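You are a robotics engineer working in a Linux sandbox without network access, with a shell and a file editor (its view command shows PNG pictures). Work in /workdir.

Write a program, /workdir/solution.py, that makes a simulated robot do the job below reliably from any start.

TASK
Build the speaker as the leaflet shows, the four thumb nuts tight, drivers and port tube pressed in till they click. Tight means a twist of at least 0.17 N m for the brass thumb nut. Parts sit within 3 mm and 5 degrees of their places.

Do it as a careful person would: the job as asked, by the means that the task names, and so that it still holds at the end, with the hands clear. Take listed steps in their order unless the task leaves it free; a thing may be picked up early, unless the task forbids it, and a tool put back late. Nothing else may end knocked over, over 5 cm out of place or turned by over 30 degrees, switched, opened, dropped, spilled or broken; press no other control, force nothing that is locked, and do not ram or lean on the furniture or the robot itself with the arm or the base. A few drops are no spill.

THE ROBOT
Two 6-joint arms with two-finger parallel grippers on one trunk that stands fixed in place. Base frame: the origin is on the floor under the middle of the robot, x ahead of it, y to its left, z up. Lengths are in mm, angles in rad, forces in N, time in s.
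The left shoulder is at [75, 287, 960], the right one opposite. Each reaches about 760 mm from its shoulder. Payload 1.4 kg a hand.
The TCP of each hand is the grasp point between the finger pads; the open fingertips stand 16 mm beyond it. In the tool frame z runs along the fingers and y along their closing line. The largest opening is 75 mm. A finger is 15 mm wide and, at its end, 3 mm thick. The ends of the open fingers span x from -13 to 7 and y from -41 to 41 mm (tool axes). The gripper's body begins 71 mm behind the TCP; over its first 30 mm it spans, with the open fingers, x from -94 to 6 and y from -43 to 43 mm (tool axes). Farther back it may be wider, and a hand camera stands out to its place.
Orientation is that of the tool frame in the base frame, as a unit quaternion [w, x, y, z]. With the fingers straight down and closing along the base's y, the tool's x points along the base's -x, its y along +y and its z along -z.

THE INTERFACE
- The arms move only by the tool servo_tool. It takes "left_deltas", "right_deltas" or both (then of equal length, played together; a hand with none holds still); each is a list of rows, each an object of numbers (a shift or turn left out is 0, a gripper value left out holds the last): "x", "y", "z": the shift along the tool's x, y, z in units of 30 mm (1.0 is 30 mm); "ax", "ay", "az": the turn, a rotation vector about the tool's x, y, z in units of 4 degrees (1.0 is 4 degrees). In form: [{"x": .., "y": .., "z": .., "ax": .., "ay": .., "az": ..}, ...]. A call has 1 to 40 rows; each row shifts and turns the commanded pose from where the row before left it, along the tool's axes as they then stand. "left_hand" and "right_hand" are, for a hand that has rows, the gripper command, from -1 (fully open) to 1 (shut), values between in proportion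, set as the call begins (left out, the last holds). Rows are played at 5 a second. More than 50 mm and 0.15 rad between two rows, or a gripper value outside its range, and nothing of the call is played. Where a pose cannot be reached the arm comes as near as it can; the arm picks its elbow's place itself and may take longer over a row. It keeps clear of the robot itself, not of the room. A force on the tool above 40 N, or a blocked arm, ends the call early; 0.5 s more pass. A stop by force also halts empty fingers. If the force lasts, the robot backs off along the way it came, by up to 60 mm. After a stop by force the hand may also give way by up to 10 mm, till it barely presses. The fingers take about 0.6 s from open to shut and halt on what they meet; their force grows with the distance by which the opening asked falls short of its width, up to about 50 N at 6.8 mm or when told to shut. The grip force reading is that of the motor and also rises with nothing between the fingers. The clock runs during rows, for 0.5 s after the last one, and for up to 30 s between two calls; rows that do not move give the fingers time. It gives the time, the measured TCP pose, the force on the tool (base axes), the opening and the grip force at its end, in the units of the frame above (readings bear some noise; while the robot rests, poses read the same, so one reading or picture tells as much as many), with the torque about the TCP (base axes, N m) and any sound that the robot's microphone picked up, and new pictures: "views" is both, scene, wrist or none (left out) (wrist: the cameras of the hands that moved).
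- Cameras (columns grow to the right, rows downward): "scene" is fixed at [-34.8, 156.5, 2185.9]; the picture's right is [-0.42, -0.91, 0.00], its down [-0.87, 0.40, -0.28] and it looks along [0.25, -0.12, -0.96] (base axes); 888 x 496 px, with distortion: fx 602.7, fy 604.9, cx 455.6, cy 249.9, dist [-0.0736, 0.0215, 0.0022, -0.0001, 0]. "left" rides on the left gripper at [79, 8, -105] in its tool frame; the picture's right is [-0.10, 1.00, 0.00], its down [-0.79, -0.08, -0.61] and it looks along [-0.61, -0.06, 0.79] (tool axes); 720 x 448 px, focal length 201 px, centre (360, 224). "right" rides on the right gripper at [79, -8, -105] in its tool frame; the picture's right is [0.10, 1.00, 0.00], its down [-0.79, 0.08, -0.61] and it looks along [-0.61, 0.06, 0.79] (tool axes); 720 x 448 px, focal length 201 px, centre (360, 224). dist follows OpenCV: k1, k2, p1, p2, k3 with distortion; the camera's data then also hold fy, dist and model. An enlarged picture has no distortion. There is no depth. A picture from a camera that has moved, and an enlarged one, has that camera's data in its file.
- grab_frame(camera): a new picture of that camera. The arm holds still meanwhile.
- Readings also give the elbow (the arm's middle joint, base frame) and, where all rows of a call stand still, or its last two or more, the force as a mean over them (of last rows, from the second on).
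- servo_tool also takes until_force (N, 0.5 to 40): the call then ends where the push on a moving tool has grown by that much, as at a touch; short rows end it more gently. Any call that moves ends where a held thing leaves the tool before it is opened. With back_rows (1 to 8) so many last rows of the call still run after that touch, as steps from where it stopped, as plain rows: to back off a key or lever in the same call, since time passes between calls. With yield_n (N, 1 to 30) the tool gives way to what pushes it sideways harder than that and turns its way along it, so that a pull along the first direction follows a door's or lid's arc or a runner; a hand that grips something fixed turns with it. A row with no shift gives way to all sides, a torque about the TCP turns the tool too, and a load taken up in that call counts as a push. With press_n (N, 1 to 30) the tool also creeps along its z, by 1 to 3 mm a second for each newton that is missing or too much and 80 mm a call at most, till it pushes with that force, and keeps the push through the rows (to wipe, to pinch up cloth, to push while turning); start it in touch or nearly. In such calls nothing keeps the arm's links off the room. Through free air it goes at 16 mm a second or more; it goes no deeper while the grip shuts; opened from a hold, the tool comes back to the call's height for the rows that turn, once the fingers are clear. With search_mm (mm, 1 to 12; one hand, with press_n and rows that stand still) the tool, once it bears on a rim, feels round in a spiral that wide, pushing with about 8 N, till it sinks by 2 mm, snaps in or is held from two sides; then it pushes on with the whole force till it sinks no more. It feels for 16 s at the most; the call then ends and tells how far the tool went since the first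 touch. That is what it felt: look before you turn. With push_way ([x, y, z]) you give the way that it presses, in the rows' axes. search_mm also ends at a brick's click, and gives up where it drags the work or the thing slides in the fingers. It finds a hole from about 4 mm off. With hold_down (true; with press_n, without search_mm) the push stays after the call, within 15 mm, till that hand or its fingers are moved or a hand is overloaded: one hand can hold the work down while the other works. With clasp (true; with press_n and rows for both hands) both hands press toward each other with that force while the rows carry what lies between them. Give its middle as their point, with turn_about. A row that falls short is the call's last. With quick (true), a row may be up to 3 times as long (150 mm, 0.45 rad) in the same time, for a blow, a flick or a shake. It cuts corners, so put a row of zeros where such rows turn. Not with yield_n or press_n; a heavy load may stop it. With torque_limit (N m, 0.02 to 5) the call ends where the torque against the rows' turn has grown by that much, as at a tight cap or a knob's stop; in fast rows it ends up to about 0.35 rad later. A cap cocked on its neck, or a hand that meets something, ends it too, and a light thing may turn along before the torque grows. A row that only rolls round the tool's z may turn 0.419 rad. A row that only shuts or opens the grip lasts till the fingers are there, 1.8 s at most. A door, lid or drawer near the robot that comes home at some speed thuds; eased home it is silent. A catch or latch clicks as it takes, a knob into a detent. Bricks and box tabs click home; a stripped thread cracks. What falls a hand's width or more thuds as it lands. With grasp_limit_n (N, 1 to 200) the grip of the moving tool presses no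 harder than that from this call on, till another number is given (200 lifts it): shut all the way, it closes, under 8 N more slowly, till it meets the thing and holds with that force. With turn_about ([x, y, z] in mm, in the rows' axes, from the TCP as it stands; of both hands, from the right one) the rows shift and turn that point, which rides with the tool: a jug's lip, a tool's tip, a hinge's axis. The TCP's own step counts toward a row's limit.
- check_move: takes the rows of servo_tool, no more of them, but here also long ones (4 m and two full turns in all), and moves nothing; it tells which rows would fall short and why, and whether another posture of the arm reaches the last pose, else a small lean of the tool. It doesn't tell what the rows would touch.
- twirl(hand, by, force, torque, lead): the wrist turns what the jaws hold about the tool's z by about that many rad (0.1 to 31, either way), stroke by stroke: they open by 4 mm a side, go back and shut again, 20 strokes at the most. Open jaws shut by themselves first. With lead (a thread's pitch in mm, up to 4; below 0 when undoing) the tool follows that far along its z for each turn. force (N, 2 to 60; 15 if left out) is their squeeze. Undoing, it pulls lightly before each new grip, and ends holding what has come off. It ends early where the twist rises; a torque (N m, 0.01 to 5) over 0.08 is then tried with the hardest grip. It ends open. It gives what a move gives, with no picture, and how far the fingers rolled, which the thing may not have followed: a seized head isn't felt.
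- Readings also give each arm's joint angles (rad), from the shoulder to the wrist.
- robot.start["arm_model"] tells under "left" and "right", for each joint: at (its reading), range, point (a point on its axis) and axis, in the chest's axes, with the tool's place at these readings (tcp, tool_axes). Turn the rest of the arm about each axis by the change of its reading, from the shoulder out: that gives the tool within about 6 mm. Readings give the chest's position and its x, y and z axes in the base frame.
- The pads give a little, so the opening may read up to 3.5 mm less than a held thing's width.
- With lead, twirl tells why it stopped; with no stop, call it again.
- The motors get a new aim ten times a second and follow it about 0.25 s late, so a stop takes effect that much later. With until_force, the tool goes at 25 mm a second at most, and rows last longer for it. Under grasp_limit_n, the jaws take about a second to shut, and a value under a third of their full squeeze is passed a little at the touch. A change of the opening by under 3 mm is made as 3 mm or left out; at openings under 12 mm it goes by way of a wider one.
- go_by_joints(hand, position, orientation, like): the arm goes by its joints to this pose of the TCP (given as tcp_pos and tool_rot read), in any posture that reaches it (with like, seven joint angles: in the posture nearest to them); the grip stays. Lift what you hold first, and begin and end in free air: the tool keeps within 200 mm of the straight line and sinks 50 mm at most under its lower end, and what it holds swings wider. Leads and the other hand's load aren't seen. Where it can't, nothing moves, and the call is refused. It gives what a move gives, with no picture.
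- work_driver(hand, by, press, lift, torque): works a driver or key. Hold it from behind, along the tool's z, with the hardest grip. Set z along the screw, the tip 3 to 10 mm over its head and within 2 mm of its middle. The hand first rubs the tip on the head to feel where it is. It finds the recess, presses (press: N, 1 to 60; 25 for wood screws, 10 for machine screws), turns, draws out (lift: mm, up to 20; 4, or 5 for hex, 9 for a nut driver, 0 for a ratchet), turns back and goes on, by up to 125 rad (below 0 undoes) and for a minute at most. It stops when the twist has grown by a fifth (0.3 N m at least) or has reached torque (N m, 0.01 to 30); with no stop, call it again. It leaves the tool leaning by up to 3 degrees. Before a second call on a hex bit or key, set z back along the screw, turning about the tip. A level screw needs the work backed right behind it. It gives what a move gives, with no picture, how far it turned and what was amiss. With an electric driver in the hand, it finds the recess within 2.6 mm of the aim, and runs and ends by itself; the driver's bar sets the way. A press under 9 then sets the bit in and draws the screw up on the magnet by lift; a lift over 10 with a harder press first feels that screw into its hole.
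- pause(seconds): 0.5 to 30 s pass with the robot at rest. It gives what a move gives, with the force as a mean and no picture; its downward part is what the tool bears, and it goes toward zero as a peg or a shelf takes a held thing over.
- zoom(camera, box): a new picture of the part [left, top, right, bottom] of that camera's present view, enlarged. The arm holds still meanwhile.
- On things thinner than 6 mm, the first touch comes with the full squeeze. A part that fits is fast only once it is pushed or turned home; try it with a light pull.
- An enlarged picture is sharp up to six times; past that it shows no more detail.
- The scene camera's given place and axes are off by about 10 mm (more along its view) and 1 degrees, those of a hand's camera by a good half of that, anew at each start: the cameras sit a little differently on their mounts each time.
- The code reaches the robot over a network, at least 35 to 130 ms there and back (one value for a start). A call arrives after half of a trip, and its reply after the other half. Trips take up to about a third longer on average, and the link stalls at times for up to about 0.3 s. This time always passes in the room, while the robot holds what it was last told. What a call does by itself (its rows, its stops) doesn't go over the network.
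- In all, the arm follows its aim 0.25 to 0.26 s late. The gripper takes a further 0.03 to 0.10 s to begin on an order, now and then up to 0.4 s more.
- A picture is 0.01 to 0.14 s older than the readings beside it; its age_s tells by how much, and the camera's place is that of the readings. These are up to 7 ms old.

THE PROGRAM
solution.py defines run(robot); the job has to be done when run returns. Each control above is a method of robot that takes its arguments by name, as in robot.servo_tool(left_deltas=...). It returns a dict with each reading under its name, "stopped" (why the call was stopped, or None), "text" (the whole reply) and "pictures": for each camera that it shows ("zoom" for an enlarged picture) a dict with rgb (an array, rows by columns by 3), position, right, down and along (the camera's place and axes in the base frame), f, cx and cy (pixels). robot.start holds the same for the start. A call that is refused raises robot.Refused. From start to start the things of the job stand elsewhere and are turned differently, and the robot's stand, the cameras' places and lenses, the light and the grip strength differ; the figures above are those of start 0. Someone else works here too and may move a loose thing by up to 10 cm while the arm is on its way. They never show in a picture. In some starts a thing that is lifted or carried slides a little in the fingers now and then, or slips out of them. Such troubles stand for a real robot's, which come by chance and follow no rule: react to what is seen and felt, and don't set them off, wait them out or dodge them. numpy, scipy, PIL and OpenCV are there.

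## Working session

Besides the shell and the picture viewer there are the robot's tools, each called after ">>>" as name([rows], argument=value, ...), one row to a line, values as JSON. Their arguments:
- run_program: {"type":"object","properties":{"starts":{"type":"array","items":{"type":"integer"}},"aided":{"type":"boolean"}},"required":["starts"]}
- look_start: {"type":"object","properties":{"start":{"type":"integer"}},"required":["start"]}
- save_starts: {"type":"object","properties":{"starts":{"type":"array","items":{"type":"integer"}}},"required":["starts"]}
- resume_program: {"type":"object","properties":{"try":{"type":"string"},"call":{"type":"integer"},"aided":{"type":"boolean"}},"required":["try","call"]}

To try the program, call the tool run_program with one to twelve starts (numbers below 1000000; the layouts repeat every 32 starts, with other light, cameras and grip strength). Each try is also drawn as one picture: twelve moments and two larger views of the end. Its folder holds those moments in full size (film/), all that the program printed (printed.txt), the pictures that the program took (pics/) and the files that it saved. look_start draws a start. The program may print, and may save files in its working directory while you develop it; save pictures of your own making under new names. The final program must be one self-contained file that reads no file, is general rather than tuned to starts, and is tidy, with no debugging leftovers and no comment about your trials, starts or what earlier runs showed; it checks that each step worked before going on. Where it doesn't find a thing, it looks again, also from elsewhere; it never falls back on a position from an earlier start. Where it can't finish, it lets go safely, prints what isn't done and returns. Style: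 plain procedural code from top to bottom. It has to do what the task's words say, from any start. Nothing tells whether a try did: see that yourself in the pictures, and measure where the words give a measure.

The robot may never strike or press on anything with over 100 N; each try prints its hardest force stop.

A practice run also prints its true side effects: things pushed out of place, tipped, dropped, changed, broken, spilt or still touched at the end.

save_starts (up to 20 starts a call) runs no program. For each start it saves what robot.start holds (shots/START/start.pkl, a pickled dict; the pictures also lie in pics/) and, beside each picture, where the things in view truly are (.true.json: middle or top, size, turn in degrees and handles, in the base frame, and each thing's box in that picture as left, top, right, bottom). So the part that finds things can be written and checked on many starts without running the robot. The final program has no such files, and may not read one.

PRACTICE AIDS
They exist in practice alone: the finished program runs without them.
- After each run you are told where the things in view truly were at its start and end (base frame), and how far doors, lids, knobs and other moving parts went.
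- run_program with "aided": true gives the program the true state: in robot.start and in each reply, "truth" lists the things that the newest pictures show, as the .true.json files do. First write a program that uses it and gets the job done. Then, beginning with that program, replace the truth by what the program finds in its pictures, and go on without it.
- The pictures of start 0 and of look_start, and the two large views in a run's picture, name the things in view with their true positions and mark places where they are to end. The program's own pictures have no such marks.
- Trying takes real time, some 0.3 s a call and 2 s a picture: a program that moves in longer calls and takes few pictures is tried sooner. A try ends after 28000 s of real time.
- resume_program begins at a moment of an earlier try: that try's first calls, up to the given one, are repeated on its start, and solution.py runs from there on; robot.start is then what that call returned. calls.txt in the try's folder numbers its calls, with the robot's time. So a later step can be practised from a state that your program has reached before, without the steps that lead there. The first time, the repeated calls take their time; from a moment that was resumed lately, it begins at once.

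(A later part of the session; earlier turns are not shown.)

```bash
cd /workdir && cat src/c_shapes.py src/d_kinds.py
```

```text
# ---------------------------------------------------------------- shapes
# A solid is convex and is given by its corners. An edge point is a place and a direction.

def block(x0, x1, y0, y1, z0, z1):
    return np.array([(x, y, z) for x in (x0, x1) for y in (y0, y1) for z in (z0, z1)], float)


def bevelled(x, y, z, bevel):
    return np.vstack([block(-a, a, -b, b, -c, c) for a, b, c in (x, y, z) + bevel * (np.eye(3) - 1)])


def ring(radius, z, x=0.0, y=0.0, count=48):
    a = np.arange(count) * 2 * np.pi / count
    return np.c_[x + radius * np.cos(a), y + radius * np.sin(a), np.full(count, z), -np.sin(a), np.cos(a), 0 * a]


def drum(radius, z0, z1, x=0.0, y=0.0):
    return np.vstack([ring(radius, z, x, y)[:, :3] for z in (z0, z1)])


def lathe(*profile):
    """A round solid from pairs of a radius and a height."""
    return np.vstack([ring(radius, z)[:, :3] for radius, z in profile])


def loop(corners, step=3.0):
    """Evenly spaced edge points round a closed polygon."""
    corners = np.vstack([corners, corners[:1]]).astype(float)
    sides = np.diff(corners, axis=0)
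    ends = np.r_[0, np.cumsum(np.linalg.norm(sides, axis=1))]
    along = np.arange(step / 2, ends[-1], step)
    side = np.searchsorted(ends, along) - 1
    return np.c_[corners[side] + (along - ends[side])[:, None] * unit(sides[side]), unit(sides[side])]


def rectangle(x, y, z, step=3.0):
    return loop([(-x, -y, z), (x, -y, z), (x, y, z), (-x, y, z)], step)


def flip(edges):
    return edges * (1, 1, 1, -1, -1, -1)


def planes_of(solids):
    """The faces of each solid, as rows of an outward normal and an offset."""
    faces = [np.unique(ConvexHull(solid).equations.round(4), axis=0) for solid in solids]
    return np.array([np.resize(planes, (max(map(len, faces)), 4)) for planes in faces], 'float32')


def crossings(points, eye, planes, inset):
    """Where the lines from the points (0) to the eye (1) enter and leave each solid."""
    outside = np.einsum('nk,spk->nsp', np.float32(points), planes[..., :3], optimize=True) + planes[..., 3] + np.float32(inset)
    rate = planes[..., :3] @ np.float32(eye) + planes[..., 3] + np.float32(inset) - outside
    at = -outside / np.where(rate == 0, np.float32(1e-6), rate)
    return np.where(rate < 0, at, -np.inf).max(-1), np.where(rate >= 0, at, np.inf).min(-1)


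def outline(solid, eye, step=2.0):
    """The edge points at which a solid stands out against its background."""
    along = unit(solid.mean(0) - eye)
    right = unit(np.cross(along, (0.31, 0.53, 0.79)))
    flat = (solid - eye) @ np.c_[right, np.cross(right, along)] / np.maximum((solid - eye) @ along, 5)[:, None]
    return loop(solid[cv2.convexHull(np.float32(flat * 1000), returnPoints=False)[:, 0]], step)


def joint_outline(kind, eye, step=2.0):
    """The outline of a thing's first two solids, taken together."""
    parts = [outline(solid, eye, step) for solid in kind.solids[:2]]
    return np.vstack([edges[np.greater(*crossings(edges[:, :3], eye, kind.planes[other, None], 0.1))[:, 0]]
                      for edges, other in zip(parts, (1, 0))])


def skin(solids, step):
    """Points on the solids' surfaces."""
    points = []
    for solid in solids:
        for a, b, c in solid[ConvexHull(solid).simplices]:
            n = int(max(np.linalg.norm(v) for v in (b - a, c - a, c - b)) * 1.5 / step) + 1
            u, v = np.triu_indices(n + 1)
            points.append(a + np.outer(u, b - a) / n + np.outer(n - v, c - a) / n)
    points = np.vstack([solid for solid in solids if len(solid) < 30] + points)
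    return points[np.unique(np.round(points / step), axis=0, return_index=True)[1]]


# Sections of a finger: height along the tool's z, back edge, thickness.
FINGER = [(16, -6, 3.2), (-11, -28, 7.6), (-34, -53, 17.5), (-44, -94, 21), (-62, -94, 25)]
HAND_BODY = [block(-96, 8, -48, 48, -105, -59), block(66, 98, -17, 17, -135, -101), block(-20, 70, -8, 8, -135, -115)]
WRIST_BODY = [block(-76, -12, -32, 32, -200, -105)]


def fingers(opening):
    sections = [block(back, 6, opening / 2, opening / 2 + thick, z, z)[::2] for z, back, thick in FINGER]
    return [np.vstack(pair) * (1, side, 1) for side in (1, -1) for pair in zip(sections, sections[1:])]


FINGER_POINTS = skin(fingers(0)[:4], 5.0)
BODY_POINTS = np.vstack([skin(HAND_BODY, 9.0), skin(WRIST_BODY, 18.0)])


def hand_points(opening):
    finger = FINGER_POINTS + (0, opening / 2, 0)
    return np.vstack([finger, finger * (1, -1, 1), BODY_POINTS])


def fingertip_edges(opening):
    """The outline of both fingertips as the hand's own camera sees it."""
    corners = np.array([(6, 11.5, -20), (6, 7.6, -11), (6, 3.2, 15.2), (6, 2.5, 16), (6, 0.4, 15.6), (-6, 0, 15.5), (-17, 0, 2), (-26, 0, -12)])
    edges = loop(corners + (0, opening / 2, 0), 0.7)
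    edges = edges[:np.argmin(np.linalg.norm(edges[:, :3] - corners[-1] - (0, opening / 2, 0), axis=1))]
    return np.vstack([edges, flip(edges * (1, -1, 1, 1, -1, 1))])


# ---------------------------------------------------------------- the things of the job

def define(name, solids, edges, **more):
    """edges(eye, up) gives the edge points to look for, by shade, in the thing's own frame."""
    points = skin(solids, 7.0)
    centre = (points.min(0) + points.max(0)) / 2
    size = np.linalg.norm(points - centre, axis=1).max()
    return Record(name=name, solids=solids, planes=planes_of(solids), edges=edges, points=points, middle=centre, size=size, **more)


def middle(thing):
    return apply(thing.pose, thing.kind.middle)


def turns(count):
    return spin('z', np.arange(count) * 360 / count)


def resting(solids, *ways):
    """Poses on a plane at height 0. A way of resting is a tilt about y, and the number of headings to try."""
    corners = np.vstack(solids)
    poses = []
    for tilt, headings in ways:
        tipped = apply(spin('y', tilt), corners)
        centre = (tipped.min(0) + tipped.max(0)) / 2
        poses.append(product(turns(headings), shift(-centre[0], -centre[1], -tipped[:, 2].min()), spin('y', tilt)))
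    return np.vstack(poses)


def pinches(span, depth, lines, leans=np.arange(-21, 43, 7)):
    """Grips that close to a span along the y of each line, with the fingertips that deep past it."""
    return span, product(lines, spin('y', 180 - leans), shift(z=depth - 16))


def mirrored(solid, *signs):
    return [solid * (x, y, 1) for x, y in signs]


ENDS, SIDES, CORNERS = [(1, 1), (-1, 1)], [(1, 1), (1, -1)], [(1, 1), (-1, -1), (1, -1), (-1, 1)]
EITHER_WAY = spin('z', [0, -5, 5, 180, 175, 185])
UNIQUE, BOX, ROUND, ALL_ROUND = turns(1), product(turns(2), spin('x', [0, 180])), turns(24), np.arange(-180, 180, 7.5)
BOARD_TOP, RIM = TABLE + 8, TABLE + 85

# A parts board has its origin on its green surface.
BOARD_RIM = mirrored(block(-160, 160, 134, 140, -8, 4), *SIDES) + mirrored(block(154, 160, -140, 140, -8, 4), *ENDS)


def board_edges(eye, up):
    inner = np.vstack([rectangle(154, 134, z, 5.0) for z in (0, 4)])
    faces_eye = np.cross(inner[:, 3:], eye - inner[:, :3])[:, 2] > 0
    return [('green', inner[faces_eye == (inner[:, 2] == 0)]), ('wood', outline(block(-160, 160, -140, 140, -8, 4), eye, 5.0))]


BOARD = define('parts board', BOARD_RIM + [block(-160, 160, -140, 140, -8, 0)], board_edges)

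# The cabinet has its origin in the middle of its rim; x runs from the terminals to the port.
STUDS, STUD_TOP = [(124 * x, 40 * y) for x, y in CORNERS], 24.0
PEGS, SLOT = [(-64, -18), (-26, 18)], -2.0
RIBS = [block(x - 1.4, x + 1.4, -29, 29, -70, -60) for x in (-112, -76, 32, 68)]
SLOT_POSTS = [post + (SLOT, 0, 0) for post in mirrored(block(5.25, 11.2, 36, 43, -70, -4), *CORNERS)]
RED_TERMINAL = block(-156, -140, 5, 19, -58, -44)
CABINET_SOLIDS = (mirrored(block(-140, 140, 43, 55, -85, 0), *SIDES) + mirrored(block(128, 140, -55, 55, -85, 0), *ENDS)
                  + mirrored(block(114, 128, 30, 43, -70, 0), *CORNERS) + SLOT_POSTS + RIBS + mirrored(RED_TERMINAL, *SIDES)
                  + [block(x - 3, x + 3, y - 3, y + 3, 0, STUD_TOP) for x, y in STUDS] + [block(-140, 140, -55, 55, -85, -70)])


def cabinet_edges(eye, up):
    half = [(114, -43), (114, -30), (128, -30), (128, 30), (114, 30), (114, 43)]
    inner = loop([(x * side, y * side, 0) for side in (1, -1) for x, y in half], 4.0)
    faces_eye = np.cross(inner[:, 3:], eye - inner[:, :3])[:, 2] > 8
    light = [inner[faces_eye & (np.abs(inner[:, 0] - SLOT) > 14)] - (0, 0, 69.5, 0, 0, 0)]
    for x in (rib[:, 0].mean() for rib in RIBS):
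        side = np.sign(eye[0] - x)
        if abs(eye[0] - x) > 35:
            face = loop([(x + 1.35 * side, y * side, z) for y, z in ((-28, -60.3), (28, -60.3), (28, -69.5), (-28, -69.5))])
            light.append(face[face[:, 5] == 0])
    tops = np.vstack([rectangle(2.95, 3.5, 0, 2.0) + (*post[:, :2].mean(0), -4, 0, 0, 0) for post in SLOT_POSTS])
    light.append(tops[np.abs(tops[:, 1]) < 42.5])
    return [('wood', rectangle(140, 55, 0, 4.0)), ('wood', flip(inner)), ('light', np.vstack(light)), ('red', outline(RED_TERMINAL, eye, 3.0))]


CABINET = define('cabinet', CABINET_SOLIDS, cabinet_edges, colour='wood', rests=product(EITHER_WAY, shift(z=85)), symmetry=UNIQUE,
                 grips=[pinches(19, 14, product(shift(SLOT, 0, -14), turns(2), shift(y=45.5), turns(2), shift(4)))], stages=product(turns(24), shift(z=85)))

# The crossover has its origin on top of its plate.
CROSSOVER_SOLIDS = [drum(11.9, 0, 25.8), block(-27, 27, -26, 26, -2, 0), drum(5.25, 0, 15, -17.8, 17.1), block(12, 24, -23.2, -15.4, 0, 8)]


def crossover_edges(eye, up):
    holes = np.vstack([flip(ring(2.6, 0, 19 * side, 18 * side, 12)) for side in (1, -1)])
    return [('orange', joint_outline(CROSSOVER, eye)), ('orange', holes), ('lemon', outline(CROSSOVER_SOLIDS[2], eye)),
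            ('white', outline(CROSSOVER_SOLIDS[3][1::2], eye))]


CROSSOVER = define('crossover', CROSSOVER_SOLIDS, crossover_edges, colour='orange', rests=product(turns(24), shift(z=6)), symmetry=UNIQUE,
                   grips=[pinches(24, 4, product(shift(z=17), turns(2), spin('z', np.arange(-90, 11, 10))))], stages=product(turns(12), shift(z=6)))

PAD_SOLID = bevelled(15, 27, 20, 2.5)


def pad_edges(eye, up):
    axis = np.argmax(np.abs(up))
    top = PAD_SOLID[PAD_SOLID[:, axis] * np.sign(up[axis]) > PAD_SOLID[:, axis].max() - 1]
    return [('grey', outline(PAD_SOLID, eye)), ('light', outline(top, eye, 3.0))]


PAD = define('damping pad', [PAD_SOLID], pad_edges, colour='light', rests=resting([PAD_SOLID], (0, 24))[:12], symmetry=BOX,
             grips=[pinches(30, 4, shift(z=13) @ spin('z', 90)), pinches(54, 4, shift(z=14)), pinches(54, -2, UNIQUE, ALL_ROUND)],
             stages=resting([PAD_SOLID], (0, 12))[:6])

BRACE_SOLID = bevelled(42, 4.5, 34, 0.7)


def brace_edges(eye, up):
    side = np.sign(eye[1])
    window = ring(20, 4.5) @ np.kron(np.eye(2), spin('x', -90 * side)[:3, :3]).T
    return [('wood', outline(BRACE_SOLID, eye)), ('light', rectangle(41.6, 4.15, 34, 2.0)), ('wood', flip(window))]


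BRACE_HOLDER = shift(-30, 85) @ spin('z', 90)
BRACE = define('window brace', [BRACE_SOLID], brace_edges, colour='wood', rests=resting([BRACE_SOLID], (0, 24))[:12], symmetry=BOX,
               grips=[pinches(9, 7, shift(3, 0, 26))], stages=resting([BRACE_SOLID], (0, 12))[:6])

# The baffle has its origin on its white top face.
WOOFER_HOLES, TWEETER_HOLE, PORT_HOLE = (-82.0, 32.0), -25.0, 92.4
BAFFLE_SOLID = bevelled(140, 55, 6, 1.5) - (0, 0, 6)
BAFFLE_HOLES = np.vstack([ring(24.4, 0, x) for x in WOOFER_HOLES] + [ring(16.5, 0, TWEETER_HOLE, 0, 36), ring(15.4, 0, PORT_HOLE, 0, 36)]
                         + [ring(3.3, 0, x, y, 12) for x, y in STUDS])


def baffle_edges(eye, up):
    return [('white', rectangle(139.2, 54.2, -0.3, 4.0)), ('white', flip(BAFFLE_HOLES))]


BAFFLE = define('baffle', [BAFFLE_SOLID], baffle_edges, colour='white', rests=product(EITHER_WAY, shift(z=26)), symmetry=UNIQUE,
                grips=[pinches(17, 4, product(shift(-0.5, 0, -6.5), spin('z', [90, -90])))], stages=product(turns(24), shift(z=12)))

# The round parts have their origin in the middle of their top face.
NUT_SOLIDS = [lathe((11.2, 0), (11.95, -0.75), (11.95, -9.2), (11.2, -10)), drum(7, -15, -10)]
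WOOFER_SOLIDS = [lathe((28, 0), (29, -1), (29, -9)), lathe((23.5, -9), (23.5, -14), (16, -30)), lathe((17, -30), (17, -40), (16, -41))]
TWEETER_SOLIDS = [lathe((20.3, 0), (21, -0.7), (21, -8.8)), drum(15.5, -27, -9)]
TUBE_SOLIDS = [lathe((17.9, 0), (18.9, -1), (18.9, -9.1)), lathe((14.25, -9), (14.25, -52.7), (12.9, -54))]


def nut_edges(eye, up):
    return [('yellow', joint_outline(NUT, eye, 1.5)), ('light', np.vstack([flip(ring(3.3, 0, count=16)), ring(3.3, -15, count=16)]))]


def woofer_edges(eye, up):
    return [('dark', outline(WOOFER_SOLIDS[0], eye)), ('dark', outline(WOOFER_SOLIDS[2], eye)), ('yellow', ring(19.2, -2.5))]


def tweeter_edges(eye, up):
    return [('dark', outline(TWEETER_SOLIDS[0], eye, 1.5))]


def tube_edges(eye, up):
    return [('red', joint_outline(TUBE, eye, 1.5))]


def round_kind(name, solids, edges, colour, depth, rests, stages):
    """A round part is held by its widest ring, that far below its top face."""
    grips = [pinches(2 * solids[0][:, 0].max(), 4, shift(z=-depth), ALL_ROUND)]
    return define(name, solids, edges, colour=colour, rests=resting(solids, *rests), symmetry=ROUND, grips=grips, stages=resting(solids, *stages))


NUT = round_kind('thumb nut', NUT_SOLIDS, nut_edges, 'yellow', 5, [(0, 1), (32, 8), (90, 12), (180, 1)], [(0, 1)])
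WOOFER = round_kind('woofer', WOOFER_SOLIDS, woofer_edges, 'yellow', 3, [(0, 1)], [(0, 1)])
TWEETER = round_kind('tweeter', TWEETER_SOLIDS, tweeter_edges, 'dark', 3, [(0, 1)], [(0, 1)])
TUBE = round_kind('port tube', TUBE_SOLIDS, tube_edges, 'red', 4, [(85, 24), (0, 1)], [(0, 1), (85, 12)])

# What stands round the job: the robot's chest, and the leaflet, whose origin is in the middle of its foot.
CHEST = define('chest', [block(60, 165, -430, 430, TABLE, 900)], None)
SHEET = apply(spin('y', 27), block(0, 2, -210, 210, 0, 297))
LEAFLET = define('leaflet', [block(x, 150, -212, 212, 0, 2 * x + 20) for x in range(0, 130, 10)], lambda eye, up: [('white', outline(SHEET, eye, 6.0))])
LEAFLET.planes = planes_of([SHEET])

# Where the parts belong, in the cabinet's frame.
PLACES = {CROSSOVER: [shift(-45, 0, -67.5)], PAD: [shift(x, 0, -50) for x in (-94, 50)], BRACE: [shift(SLOT, 0, -36) @ spin('z', 90)],
          BAFFLE: [shift(z=12)], NUT: [shift(x, y, 27) for x, y in STUDS], WOOFER: [shift(x, 0, 21) for x in WOOFER_HOLES],
          TWEETER: [shift(TWEETER_HOLE, 0, 21)], TUBE: [shift(PORT_HOLE, 0, 21)]}
```

```bash
cd /workdir && cat src/e_moving.py src/f_seeing.py
```

```text
# ---------------------------------------------------------------- moving

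MAP_CORNER, MAP_SIZE = np.array([60, -760]), np.array([860, 1520])
SWING = np.array([0.45, 0.0, 0.0, 0.0, -0.5, 0.6])
PARKED = {'left': np.array([-45.0, -25, 110, 72, 0, 0]), 'right': np.array([55.0, -25, 110, 72, 0, 0])}


def call(name, **arguments):
    reply = getattr(cell.robot, name)(**arguments)
    if reply.get('time_s') is not None:
        cell.readings.update(reply)
    return reply


def read_tool(hand):
    axes = Rotation.from_quat(np.roll(cell.readings[hand + '_tool_rot'], -1)).as_matrix()
    return frame(cell.readings[hand + '_tcp_pos'], axes)


def tool(hand):
    return true_tool(hand, cell.flaws[hand], read_tool(hand))


def width(hand):
    return cell.readings[hand + '_width']


def stance(x, y, z, yaw=0.0, tilt=0.0):
    """The tool pointing down, its fingertips tilted away from its camera's side."""
    return shift(x, y, z) @ spin('z', yaw) @ spin('y', 180 - np.asarray(tilt))


def height_map(things, margin):
    """The height of whatever lies within the margin of each square millimetre."""
    solids = [apply(thing.pose, solid) for thing in things for solid in thing.kind.solids]
    heights = np.full(MAP_SIZE, TABLE, 'float32')
    for solid in sorted(solids, key=lambda corners: corners[:, 2].max()):
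        outline = cv2.convexHull(np.round(solid[:, :2] - MAP_CORNER)[:, ::-1].astype('int32'))
        cv2.fillConvexPoly(heights, outline, float(solid[:, 2].max()))
    return cv2.dilate(heights, cv2.getStructuringElement(cv2.MORPH_ELLIPSE, (2 * margin + 1,) * 2))


def headroom(heights, poses, points):
    """How far points that ride on these poses could be lowered before they touch."""
    room = []
    for some in np.array_split(np.float32(poses), 1 + len(poses) // 300):
        placed = np.float32(points) @ some[:, :3, :3].transpose(0, 2, 1) + some[:, None, :3, 3]
        x, y = (np.clip(placed[..., k] - (MAP_CORNER[k] - 0.5), 0, MAP_SIZE[k] - 1).astype('int32') for k in (0, 1))
        room.append((placed[..., 2] - heights[x, y]).min(1))
    return np.concatenate(room)


def standing(*left_out):
    return [thing for thing in cell.things if thing is not cell.held and thing not in left_out]


def still(count):
    return [{'x': 0.0}] * count


def aims_for(hand, way, extra=0.0):
    """The commands that bring the tool to these poses, given how far the soft joints lagged last."""
    joints = joints_for(hand, np.asarray(way)) + cell.lags[hand] + extra
    return FEET[hand] @ links(np.clip(joints, JOINT_LOW - (0, 0, 10, 0, 0, 0), JOINT_HIGH))[-1]


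def servo(hand, aims, pace=30.0, opening=None, rest=1, **options):
    """Play the way through these commanded poses, at most that many mm a row."""
    rows, last = [], cell.aims[hand]
    for aim in aims:
        distance, angle = gap(last, aim)
        count = int(max(distance / pace, angle / min(pace / 2, 7.5))) + 1
        step = twist_between(last, aim) / count
        for k in range(count):
            back = nudge(last, step * k)[:3, :3].T
            values = np.r_[back @ step[:3] / 30, np.degrees(back @ step[3:]) / 4]
            rows.append(dict(zip(('x', 'y', 'z', 'ax', 'ay', 'az'), values.tolist())))
        last = aim
    rows += still(rest)
    if opening is not None:
        options[hand + '_hand'] = float(np.clip(1 - opening / 37.5, -1, 1))
    for first in range(0, len(rows), 40):
        reply = call('servo_tool', **{hand + '_deltas': rows[first:first + 40]}, **options)
        if reply['stopped']:
            last = read_tool(hand)
            break
    cell.aims[hand] = last
    return reply


def grip(hand, opening, force=200):
    return servo(hand, [], opening=opening, rest=3 if force > 50 else 5, grasp_limit_n=force)


def note_lag(hand):
    aim, read = (solve_joints(inv(FEET[hand]) @ pose) for pose in (cell.aims[hand], read_tool(hand)))
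    cell.lags[hand] = aim - read


def push(hand, *way, pace=5.0, **options):
    """Go through these poses, where the tool may meet something."""
    return servo(hand, aims_for(hand, way), pace, **options)


def move(hand, *way, pace=20.0, **options):
    """Go through these poses in free air."""
    reply = push(hand, *way, pace=pace, **options)
    if not reply['stopped']:
        note_lag(hand)
    return reply


def settle(hand, goal, drop=7.0):
    """Come to a pose from above and from one side, so that each joint's play is taken up the same way every time."""
    above = shift(z=drop) @ goal
    reply = servo(hand, [*aims_for(hand, [above], SWING), *aims_for(hand, [above, shift(z=drop / 2) @ goal, goal])], 10.0)
    if not reply['stopped']:
        note_lag(hand)


def travel(hand, goal, opening=None):
    """Go to a pose by way of the joints, over everything that stands in between."""
    if cell.active not in (hand, None):
        travel(cell.active, tool_for(cell.active, PARKED[cell.active]))
    cell.active = hand
    start, end = joints_for(hand, tool(hand)), joints_for(hand, goal)
    way = tool_for(hand, np.linspace(start, end, int(np.abs(end - start).max() / 4.5) + 3))
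    points = hand_points(max(width(hand), opening or 0))
    if cell.held:
        points = np.vstack([points, apply(cell.in_hand, cell.held.kind.points)])
    room = headroom(height_map(standing(), 14), way, points) - 18
    if room.min() < 0:
        way[:, 2, 3] = np.maximum(way[:, 2, 3], (way[:, 2, 3] - room)[room < 0].max())
    return move(hand, *way, goal, pace=30.0 if cell.held else 45.0, opening=opening)


# ---------------------------------------------------------------- pictures and edge fitting
# A shade mixes the logarithms of red, green and blue. Going along an edge, its shade is higher on the left.

SHADES = {'wood': (1.5, 0, -1.0), 'light': (0.33, 0.34, 0.33), 'dark': (-0.33, -0.34, -0.33), 'green': (-1.0, 1.5, -0.5),
          'white': (0, 0.3, 0.7), 'orange': (1.2, -0.7, -0.5), 'yellow': (0.3, 0.4, -0.7), 'red': (0.9, -0.9, 0), 'grey': (0.1, -1.0, 1.0),
          'lemon': (-0.3, 1.0, -0.7)}
PICTURE = np.array([720, 448])


def to_pixels(view, points):
    local = apply(inv(view.pose), points)
    return local[..., :2] / np.maximum(local[..., 2:], 1.0) * view.f + view.centre


def on_plane(view, pixels, z):
    rays = np.c_[(pixels - view.centre) / view.f, np.ones(len(pixels))] @ view.pose[:3, :3].T
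    return view.pose[:3, 3] + rays * (z - view.pose[2, 3]) / np.minimum(rays[:, 2:], -0.02)


def camera_of(picture):
    return frame(picture['position'], np.c_[picture['right'], picture['down'], picture['along']])


def make_view(hand, picture, opening):
    colours = np.float32(picture['rgb']) + 12
    view = SimpleNamespace(hand=hand, opening=opening, told=camera_of(picture), f=picture['f'], centre=np.array([picture['cx'], picture['cy']]),
                           log=np.log(colours), smooth=cv2.GaussianBlur(colours, (0, 0), 0.9), shades={})
    locate_view(view)
    return view


def locate_view(view):
    """Give a view its true pose, and mask what the hand hides."""
    flaws = cell.flaws[view.hand]
    view.pose = true_mount(view.hand, flaws)
    hidden = np.zeros(PICTURE[::-1], 'uint8')
    for solid in fingers(view.opening) + [block(-96, 10, -52, 52, -85, -59)]:
        cv2.fillConvexPoly(hidden, cv2.convexHull(to_pixels(view, solid).astype('int32')), 1)
    view.free = 1 - cv2.dilate(hidden, np.ones((2 * int(2.5 + view.f / 250) + 1,) * 2))
    view.pose = true_camera(view.hand, flaws, view.told)


def shade(view, name, blur=1):
    if (name, blur) not in view.shades:
        view.shades[name, blur] = cv2.GaussianBlur(view.log @ np.float32(SHADES[name]), (0, 0), blur)
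    return view.shades[name, blur]


def lookup(image, pixels):
    x, y = (np.clip(pixels[..., k], 0, PICTURE[k] - 1).astype('int32') for k in (0, 1))
    return image[y, x]


def in_sight(view, pixels):
    return ((pixels > 3) & (pixels < PICTURE - 3)).all(-1) & (lookup(view.free, pixels) > 0)


def unhidden(points, eye, things):
    """Which of the points can be seen from the eye past these things."""
    seen = np.ones(len(points), bool)
    for thing in things:
        enter, leave = crossings(apply(inv(thing.pose), points), apply(inv(thing.pose), eye), thing.kind.planes, 0.5)
        seen &= (np.maximum(enter, 0) > np.minimum(leave, 1)).all(1)
    return seen


def visible_edges(view, kind, pose, screens):
    """A thing's edge points that this view should show, by shade, in the thing's frame."""
    eye = view.pose[:3, 3]
    groups = kind.edges(apply(inv(pose), eye), pose[2, :3])
    points = apply(pose, np.vstack([edges[:, :3] for _, edges in groups]))
    seen = in_sight(view, to_pixels(view, points))
    ray = apply(pose, kind.middle) - eye
    near = [thing for thing in screens
            if np.linalg.norm(np.cross(unit(ray), middle(thing) - eye)) < kind.size + thing.kind.size]
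    seen[seen] = unhidden(points[seen], eye, near + [SimpleNamespace(kind=kind, pose=pose)])
    ends = np.cumsum([len(edges) for _, edges in groups])
    return [(name, edges[keep]) for (name, edges), keep in zip(groups, np.split(seen, ends)) if keep.any()]


def edge_pixels(view, pose, edges):
    points = apply(pose, edges[:, :3])
    pixels = to_pixels(view, points)
    along = unit(to_pixels(view, points + 0.2 * edges[:, 3:] @ pose[:3, :3].T) - pixels)
    return points, pixels, np.c_[-along[:, 1], along[:, 0]]


def match_edges(view, pose, groups, reach):
    """Rows of: the edge point, the pixel at which its edge was found, the edge's normal, and its strength."""
    steps = np.arange(-reach - 1.5, reach + 1.6, 0.5)
    found = [np.zeros((0, 8))]
    for name, edges in groups:
        _, pixels, normals = edge_pixels(view, pose, edges)
        across = pixels[:, None] + steps[:, None] * normals[:, None]
        colours = cv2.remap(view.smooth, np.float32(across - 0.5), None, cv2.INTER_LINEAR, borderMode=cv2.BORDER_REPLICATE)
        profile = colours / colours.mean(1, keepdims=True) @ SHADES[name]
        drop = (profile[:, :-4] - profile[:, 4:]) * in_sight(view, across[:, 2:-2])
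        appeal = np.minimum(drop, 0.15 + 0.2 * drop) * np.exp(-0.5 * (steps[2:-2] / reach) ** 2)
        best = np.argmax(appeal[:, 1:-1], 1) + 1
        before, peak, after = (drop[np.arange(len(best)), best + k] for k in (-1, 0, 1))
        offset = steps[best + 2] + 0.5 * np.clip(0.5 * (before - after) / np.minimum(before - 2 * peak + after, -1e-9), -1, 1)
        found.append(np.c_[edges[:, :3], pixels + offset[:, None] * normals, normals, np.clip(peak / 0.08, 0, 1)])
    return np.vstack(found)


def fit(views, kind, start, prior, spread, screens=(), reaches=(8, 5, 3, 2), axes=np.eye(3)):
    """Bring a thing's edges onto those in the pictures. The spread (mm, degrees, along the axes) holds the pose near the prior."""
    pose, root = start, np.kron(np.eye(2), axes) / np.r_[spread[:3], np.radians(spread[3:])]
    firm = root @ root.T
    grains = [max(1.0, 0.3 * view.f / np.linalg.norm(start[:3, 3] - view.pose[:3, 3])) for view in views]
    for turn, reach in enumerate(reaches):
        if turn in (0, len(reaches) - 2):
            groups = [visible_edges(view, kind, pose, screens) for view in views]
        matches = [match_edges(view, pose, group, reach * grain) for view, group, grain in zip(views, groups, grains)]
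        strength = np.concatenate([found[:, 7] for found in matches])
        for _ in range(4):
            misses, slopes = [], []
            for view, found, grain in zip(views, matches, grains):
                points, normals = apply(pose, found[:, :3]), found[:, 5:7]
                local = apply(inv(view.pose), points)
                pull = np.c_[normals, -(normals * local[:, :2]).sum(1) / local[:, 2]] * view.f / local[:, 2:] @ view.pose[:3, :3].T
                misses.append(((found[:, 3:5] - to_pixels(view, points)) * normals).sum(1) / grain)
                slopes.append(np.c_[pull, np.cross(points - pose[:3, 3], pull)] / grain)
            miss, slope = np.concatenate(misses), np.vstack(slopes)
            weight = strength / (1 + (miss / (0.3 * reach)) ** 2) ** 2 / 2
            info = slope.T * weight @ slope
            pose = nudge(pose, np.linalg.solve(info + firm, slope.T * weight @ miss + firm @ twist_between(pose, prior)))
    good = strength * np.exp(-(miss / 1.2) ** 4)
    return SimpleNamespace(pose=pose, info=info, count=good.sum(), share=good.sum() / (len(good) + 12))


def search(views, kind, guesses, span, screens=(), keep=3):
    """Shift each guess over the table's plane; return the poses whose edges agree best with the pictures."""
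    grid = np.mgrid[-1:1:21j, -1:1:21j, 0:1].reshape(3, -1).T * span
    ranked = []
    for pose in guesses:
        score, count = np.zeros(len(grid)), 8
        for view in views:
            blur = int(np.clip(round(span / 14 * view.f / np.linalg.norm(pose[:3, 3] - view.pose[:3, 3])), 1, 9))
            for name, edges in visible_edges(view, kind, pose, screens):
                points, _, normals = edge_pixels(view, pose, edges[::2 + len(edges) // 40])
                pixels = to_pixels(view, points + grid[:, None])
                inner, outer = pixels - blur * normals, pixels + blur * normals
                drop = lookup(shade(view, name, blur), inner) - lookup(shade(view, name, blur), outer)
                score += (np.clip(drop, -0.2, 0.2) * in_sight(view, inner) * in_sight(view, outer)).sum(1)
                count += len(points)
        ranked.append((score.max() / count, shift(*grid[score.argmax()]) @ pose))
    return [pose for _, pose in sorted(ranked, key=lambda entry: -entry[0])[:keep]]
```

```bash
cd /workdir && cat src/g_survey.py src/h_planning.py
```

```text
# ---------------------------------------------------------------- finding things

# Viewpoints of the right hand (x, y, z, yaw, tilt); the left hand's are their mirror images.
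VIEWPOINTS = [(300, -230, 1005, 0, 8), (330, -60, 990, -20, 5), (440, -130, 975, 85, 12), (490, -200, 945, 0, 15),
              (430, -260, 965, -75, 8), (400, -350, 965, 25, 15)]
FINGERTIPS = np.array([6.0, 0.0, 16.0])


def snap(hand, box=(0, 0, *PICTURE)):
    picture = call('zoom', camera=hand, box=[float(side) for side in box])['pictures']['zoom']
    return make_view(hand, picture, width(hand))


def new_thing(kind, pose):
    thing = Record(kind=kind, pose=pose, fitted=False)
    cell.things.append(thing)
    return thing


def screens(*left_out):
    """The things that may hide another."""
    return [thing for thing in cell.things if thing not in left_out and thing.kind not in (BOARD, CHEST)]


def find_fingertips(view):
    """Where the middle between the fingertips lies in the camera's frame."""
    view = SimpleNamespace(**{**vars(view), 'pose': cell.mounts[view.hand], 'free': np.ones_like(view.free)})
    tips = define('fingertips', [block(-9, 0, -9, 9, 90, 99)], lambda eye, up: [('dark', fingertip_edges(view.opening))])
    guesses = search([view], tips, [shift(*view.pose[:3, 2] * depth) for depth in range(-24, 25, 4)], 14)
    best = max((fit([view], tips, guess, guess, [9, 9, 9, 0.05, 0.05, 0.6]) for guess in guesses), key=lambda found: found.count)
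    return apply(inv(view.pose) @ best.pose, FINGERTIPS), best.share


def weigh(info):
    """The matrix that turns a sighting's pose error into standard deviations."""
    floor = np.diag(np.r_[0.5, 0.5, 0.5, 0.0015, 0.0015, 0.0015] ** 2)
    values, vectors = np.linalg.eigh(info @ np.linalg.inv(np.eye(6) + floor @ info))
    return np.sqrt(np.maximum(values, 0))[:, None] * vectors.T


def sighting(view, thing, found):
    return SimpleNamespace(view=view, thing=thing, seen=inv(view.pose) @ found.pose, axes=view.pose[:3, :3], weights=weigh(found.info))


def calibrate(sightings, views):
    """Find the arms' flaws, and the landmarks' places on the table, that explain all sightings."""
    marks = [thing for thing in cell.things if any(s.thing is thing for s in sightings)]
    which = np.array([[thing is s.thing for thing in marks].index(True) for s in sightings])
    hands = np.array([s.view.hand for s in sightings])
    told, seen, weights = (np.array(values) for values in zip(*[(s.view.told, s.seen, s.weights) for s in sightings]))
    places = np.array([thing.pose for thing in marks])

    def unpack(x):
        flaws = dict(zip(HANDS, FLAWS_USUAL + FLAWS_SPREAD * x[:42].reshape(2, 21)))
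        dx, dy, turn = x[42:].reshape(-1, 3).T
        return flaws, shift(dx, dy) @ places @ spin('z', turn)

    def misses(x):
        flaws, poses = unpack(x)
        cameras, tips = told.copy(), []
        for hand in set(hands):
            cameras[hands == hand] = true_camera(hand, flaws[hand], told[hands == hand])
            tips.append((apply(inv(true_mount(hand, flaws[hand])), FINGERTIPS) - cell.fingertips[hand]) / 0.2)
        errors = (weights @ twist_between(poses[which], cameras @ seen)[..., None])[..., 0]
        errors /= (1 + (errors ** 2).sum(1, keepdims=True) / 20) ** 0.35
        return np.r_[errors.ravel(), np.ravel(tips), x[:42]]

    start = np.r_[((np.array([cell.flaws[hand] for hand in HANDS]) - FLAWS_USUAL) / FLAWS_SPREAD).ravel(), np.zeros(3 * len(marks))]
    cell.flaws, poses = unpack(least_squares(misses, start, max_nfev=25, ftol=1e-4).x)
    for thing, pose in zip(marks, poses):
        thing.pose = pose
    for view in views:
        locate_view(view)


def sight(view, thing, span, tilt):
    """A sighting of a landmark that may be off by that many mm and degrees, or None."""
    others = screens(thing)
    guesses = search([view], thing.kind, thing.pose @ spin('z', np.array([-1, 0, 1]) * tilt), span, others, 2)
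    reaches = (span / 3, span / 5, 8, 5, 3, 2) if span > 24 else (5, 3, 2)
    fits = [fit([view], thing.kind, guess, guess, [span] * 3 + [tilt] * 3, others, reaches) for guess in guesses]
    best = max(fits, key=lambda found: found.count)
    return sighting(view, thing, best) if best.count > 50 and best.share > 0.4 else None


def table_grid(z, step=4):
    return np.stack(np.broadcast_arrays(*np.mgrid[170:800:step, -680:680:step], z), -1).astype(float)


def guess_board(view):
    """Where the board on the camera's own side lies, going by the front part of its green surface."""
    grid = table_grid(BOARD_TOP)
    pixels = to_pixels(view, grid)
    usable = in_sight(view, pixels) & (grid[..., 1] * FEET[view.hand][1, 3] > 0)
    green = lookup(shade(view, 'green'), pixels)
    patch = np.float32(usable & (green > np.percentile(green[usable], 95) - 0.17))
    cover = cv2.blur(patch, (67, 20), borderType=cv2.BORDER_CONSTANT)
    score = cover - np.pad(cover, ((20, 0), (0, 0)))[:-20]
    return shift(*grid[np.unravel_index(score.argmax(), score.shape)] + (114, 0, 0))


def support(x, y):
    """The height of the surface under a place."""
    on_board = any((np.abs(apply(inv(board.pose), (x, y, 0))[:2]) < (160, 140)).all() for board in cell.boards)
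    return BOARD_TOP if on_board else TABLE


def likely_places(views, kind, near, radius):
    """Free places at which most views show a patch of this kind's shape and colour, the likeliest first."""
    shape = apply(kind.rests[0], kind.points)
    grid = table_grid(TABLE + shape[:, 2].max())
    left, right = (board.pose[:3, 3] for board in cell.boards)
    within = ((grid[..., :2] > (cell.table_front + 10, right[1] - 250)) & (grid[..., :2] < (right[0] + 280, left[1] + 250))).all(-1)
    plans = []
    for view in views:
        pixels = to_pixels(view, grid)
        steep = unit(view.pose[:3, 3] - grid)[..., 2] > 0.55
        plan = np.ma.masked_array(lookup(shade(view, kind.colour), pixels), ~(in_sight(view, pixels) & within & steep))
        plans.append(plan - np.ma.median(plan))
    plan = np.maximum(np.float32(np.ma.median(np.ma.stack(plans), 0).filled(0)), -0.25)
    half = int(kind.size / 4) + 6
    headings = np.arange(0, 180, 7.5) if kind.size > 100 else np.zeros(1)
    scores = []
    for turn in headings:
        outer = apply(spin('z', turn), shape) if kind.size > 100 else ring(0.5 * kind.size + 3, 0)
        inner = cv2.fillConvexPoly(np.zeros((2 * half + 1,) * 2, 'float32'), cv2.convexHull(np.int32(outer[:, 1::-1] / 4 + half + 0.5)), 1)
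        around = cv2.dilate(inner, np.ones((11, 11))) - cv2.dilate(inner, np.ones((3, 3)))
        scores.append(cv2.filter2D(plan, -1, inner / inner.sum() - around / around.sum(), borderType=cv2.BORDER_CONSTANT))
    score, turn = np.max(scores, 0), headings[np.argmax(scores, 0)]
    taken = height_map(standing(), 4)[tuple((grid[..., :2] - MAP_CORNER).astype(int).transpose(2, 0, 1))] > BOARD_TOP + 5
    peaks = (score == ndimage.maximum_filter(score, half)) & within & ~taken
    peaks &= np.linalg.norm(grid[..., :2] - near[:2], axis=-1) < radius
    order = np.argsort(-score[peaks])[:12]
    return shift(*grid[peaks][order].T) @ spin('z', turn[peaks][order])


def best_views(views, point, count):
    usable = [view for view in views if in_sight(view, to_pixels(view, point + block(-12, 12, -12, 12, 0, 0))).all()
              and unhidden(point[None], view.pose[:3, 3], screens())[0]]
    return sorted(usable, key=lambda view: np.linalg.norm((view.pose[:3, 3] - point) * (1.5, 1.5, 1)) / view.f)[:count]


def recognise(views, kind, place, span, others):
    """The best fit of a kind of thing, resting in any of its ways near a place."""
    guesses = shift(z=support(*place[:2, 3]) - place[2, 3]) @ place @ kind.rests
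    fits = [fit(views, kind, guess, guess, [15, 15, 5, 8, 8, 15], others) for guess in search(views, kind, guesses, span, others, 4)]
    return max(fits, key=lambda found: found.share)


def find(views, kind, near, radius):
    """The pose of a thing of this kind that is not known yet, or None."""
    best = None
    for place in likely_places(views, kind, near, radius):
        close = best_views(views, place[:3, 3], 3)
        found = close and recognise(close, kind, place, min(0.4 * kind.size + 4, 24), screens())
        if found and found.share > (best.share if best else 0.58):
            best = found
            if found.share > 0.7:
                break
    return best and best.pose


def sight_all(views, things, span, tilt):
    return [seen for view in views for thing in things if (seen := sight(view, thing, span, tilt))]


def find_leaflet(views):
    """The leaflet stands behind the boards."""
    behind = np.mean([board.pose[0, 3] for board in cell.boards]) + 205
    near = best_views(views, np.array([behind + 20, 50, TABLE + 40]), 5)
    guesses = product(shift(behind, np.arange(-200, 301, 100), TABLE), spin('z', [-8, -4, 0, 4, 8]))
    fits = [fit(near, LEAFLET, guess, guess, [40, 40, 3, 1, 1, 8], screens(), (20, 12, 8, 5, 3, 2))
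            for guess in search(near, LEAFLET, guesses, 60, screens(), 4)]
    return max(fits, key=lambda found: found.count)


def learn_arms(views):
    """Find the boards, the cabinet and the baffle, and calibrate both arms on them."""
    own = {hand: [view for view in views if view.hand == hand] for hand in HANDS}
    cell.boards = [new_thing(BOARD, guess_board(own[hand][0])) for hand in HANDS]
    sightings = []
    for number, pair in enumerate(zip(*own.values())):
        for view, board in zip(pair, cell.boards):
            sightings += sight_all([view], [board], 36 if number else 60, 3 if number else 6)
        calibrate(sightings, views)
    for hand, board in zip(HANDS, cell.boards[::-1]):
        sightings += sight_all(own[hand][:2], [board], 60, 3)
    calibrate(sightings, views)
    cell.table_front = min(board.pose[0, 3] for board in cell.boards) - 205
    left, right = (board.pose[:3, 3] for board in cell.boards)
    for kind, near, z in ((CABINET, (left + right) / 2, RIM), (BAFFLE, left, BOARD_TOP + 26)):
        pose = find(views, kind, near, 260)
        if pose is None:
            raise Trouble(f'the {kind.name} was not found')
        new_thing(kind, level(pose, z))
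    for span in (20, 8):
        sightings = sight_all(views, cell.things[-4:], span, 1)
        calibrate(sightings, views)
    cell.cabinet = cell.things[-2]
    return sightings


def look_round(hand):
    """Find the hand's fingertips, then take wide pictures of the table."""
    side = -np.sign(FEET[hand][1, 3])
    views = []
    for x, y, z, yaw, tilt in VIEWPOINTS:
        travel(hand, stance(x, side * y, z, side * yaw, tilt))
        if hand not in cell.fingertips:
            cell.fingertips[hand], _ = find_fingertips(snap(hand, (270, 160, 450, 272)))
            cell.flaws[hand][15:18] = FINGERTIPS - apply(cell.mounts[hand], cell.fingertips[hand])
            grip(hand, 0)
        views.append(snap(hand))
    return views


def find_parts(views):
    new_thing(LEAFLET, find_leaflet(views).pose)
    left, right = (board.pose[:3, 3] for board in cell.boards)
    holder = cell.boards[0].pose @ BRACE_HOLDER
    found = recognise(best_views(views, holder[:3, 3], 3), BRACE, holder, 15, screens())
    if found.share > 0.55:
        new_thing(BRACE, found.pose)
    for kind, near in [(CROSSOVER, left)] + [(PAD, left)] * 2 + [(WOOFER, right)] * 2 + [(TUBE, right), (TWEETER, right)] + [(NUT, right)] * 4:
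        pose = find(views, kind, near, 340)
        if pose is not None:
            new_thing(kind, pose)


def survey(robot):
    cell.robot, cell.readings = robot, dict(robot.start)
    cell.lenses = {hand: robot.start['pictures'][hand] for hand in HANDS}
    cell.mounts = {hand: inv(read_tool(hand)) @ camera_of(cell.lenses[hand]) for hand in HANDS}
    cell.flaws = {hand: FLAWS_USUAL.copy() for hand in HANDS}
    cell.aims = {hand: read_tool(hand) for hand in HANDS}
    cell.lags = {hand: np.zeros(6) for hand in HANDS}
    cell.things, cell.fingertips, cell.held, cell.active = [], {}, None, 'right'
    new_thing(CHEST, np.eye(4))
    views = look_round('left') + look_round('right')
    learn_arms(views)
    find_parts(views)


# ---------------------------------------------------------------- planning

HOVER = 50.0
GAPE = 14.0
DETOUR = 0.45


def clearance_maps(*left_out):
    return [(worth, height_map(standing(*left_out), margin)) for worth, margin in ((0.4, 1), (0.75, 4), (1.0, 8))]


def comfort(hand, tools, opening=None, maps=()):
    """From 1 down to 0: how well the hand can come straight down to these poses."""
    merit = np.zeros(len(tools))
    which = np.flatnonzero((tools[:, 2, 2] < -0.62) & (np.abs(tools[:, 2, 1]) < 0.36))
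    joints = np.minimum(leeway(hand, tools[which]), leeway(hand, shift(z=HOVER) @ tools[which]))
    which, joints = which[joints > 0], joints[joints > 0]
    clear = which
    merit[which] = 0.0 if maps else 1.0
    for worth, heights in maps:
        clear = clear[headroom(heights, tools[clear], hand_points(opening)) > 0.5]
        merit[clear] = worth
    tilt = np.degrees(np.arccos(np.clip(-tools[which, 2, 2], -1, 1)))
    merit[which] *= (1 - np.exp(-joints / 7)) * (1 - np.maximum(tilt - 8, 0) / 100 - np.abs(tools[which, 2, 1]))
    return merit


def holds(kind):
    """Every way to hold a kind of thing: the hand, the span and the tool's pose in the thing's frame."""
    return [(hand, span, grasp) for hand in HANDS for span, grasps in kind.grips for grasp in grasps]


def comforts(kind, poses, gape, maps=()):
    """The comfort of each hold (last axis) on a thing at these poses (first axis) in each of its symmetries."""
    shape = len(poses), len(kind.symmetry), -1
    return np.concatenate([comfort(hand, product(poses, kind.symmetry, grasps), span + gape, maps).reshape(shape)
                           for hand in HANDS for span, grasps in kind.grips], -1)


def free_poses(thing, step, margin):
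    """Poses in which a thing can be set down between the boards or on the right one."""
    left, right = (board.pose[:3, 3] for board in cell.boards)
    spots = [shift(x, y, support(x, y)) for x in np.arange(cell.table_front + 45, right[0] + 120, step)
             for y in np.arange(right[1] - 100, left[1] - 160, step)]
    poses = product(spots, thing.kind.stages)
    corners = apply(poses, np.vstack(thing.kind.solids)[::3])
    on_table = corners[..., 0].min(1) > cell.table_front + 12
    poses = poses[on_table]
    return poses[headroom(height_map(standing(thing), margin), poses, thing.kind.points) > -2]


def plan_move(thing, goals, worth=1.0):
    """The first move on a thing's best way to one of the goals, with stops on the table to change the hold."""
    kind, maps = thing.kind, clearance_maps(thing)
    take = comforts(kind, thing.pose[None], GAPE, maps)[0]
    put = comforts(kind, goals, 4, maps) * np.reshape(worth, (-1, 1, 1))
    places, last = goals, len(goals)
    if (take.max(0) * put.max((0, 1))).max() < DETOUR * 0.7:
        stops = free_poses(thing, 45, 12)
        stops = stops[::1 + len(stops) // 250]
        there = comforts(kind, stops, GAPE, maps)
        onward = put.max((0, 1))
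        for _ in range(3):
            via = there * DETOUR * (there * onward).max((1, 2), keepdims=True, initial=0)
            onward = np.maximum(onward, via.max((0, 1), initial=0))
        places, put = np.vstack([goals, stops]), np.vstack([put, via])
    merit = take.max(0) * put
    place, turn, hold = np.unravel_index(merit.argmax(), merit.shape)
    hand, span, grasp = holds(kind)[hold]
    return SimpleNamespace(hand=hand, span=span, grasp=grasp, relabel=kind.symmetry[take[:, hold].argmax()], merit=merit.max(),
                           goal=places[place] @ kind.symmetry[turn], final=place < last)


def plan_cabinet():
    """The cabinet's next move to where all of the job is in good reach, or None if it may stay."""
    cabinet = cell.cabinet
    places = np.vstack([cabinet.pose[None], free_poses(cabinet, 15, 7)])
    studs = apply(places, np.c_[STUDS, np.zeros(4)])
    far = np.min([np.linalg.norm((studs - foot[:3, 3])[..., :2], axis=-1) for foot in FEET.values()], 0).max(1)
    worth = np.clip((600 - far) / 170, 0, 1)
    for thing in cell.things:
        if thing.kind in (BAFFLE, BRACE):
            take = comforts(thing.kind, thing.pose[None], GAPE).max(1)
            worth *= (take * comforts(thing.kind, places @ PLACES[thing.kind][0], GAPE).max(1)).max(1) / max(take.max(), 0.01)
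    if worth[0] > 0.6 * worth.max():
        return None
    best = np.argsort(-worth)[:200]
    return plan_move(cabinet, places[best], worth[best] ** 2)
```

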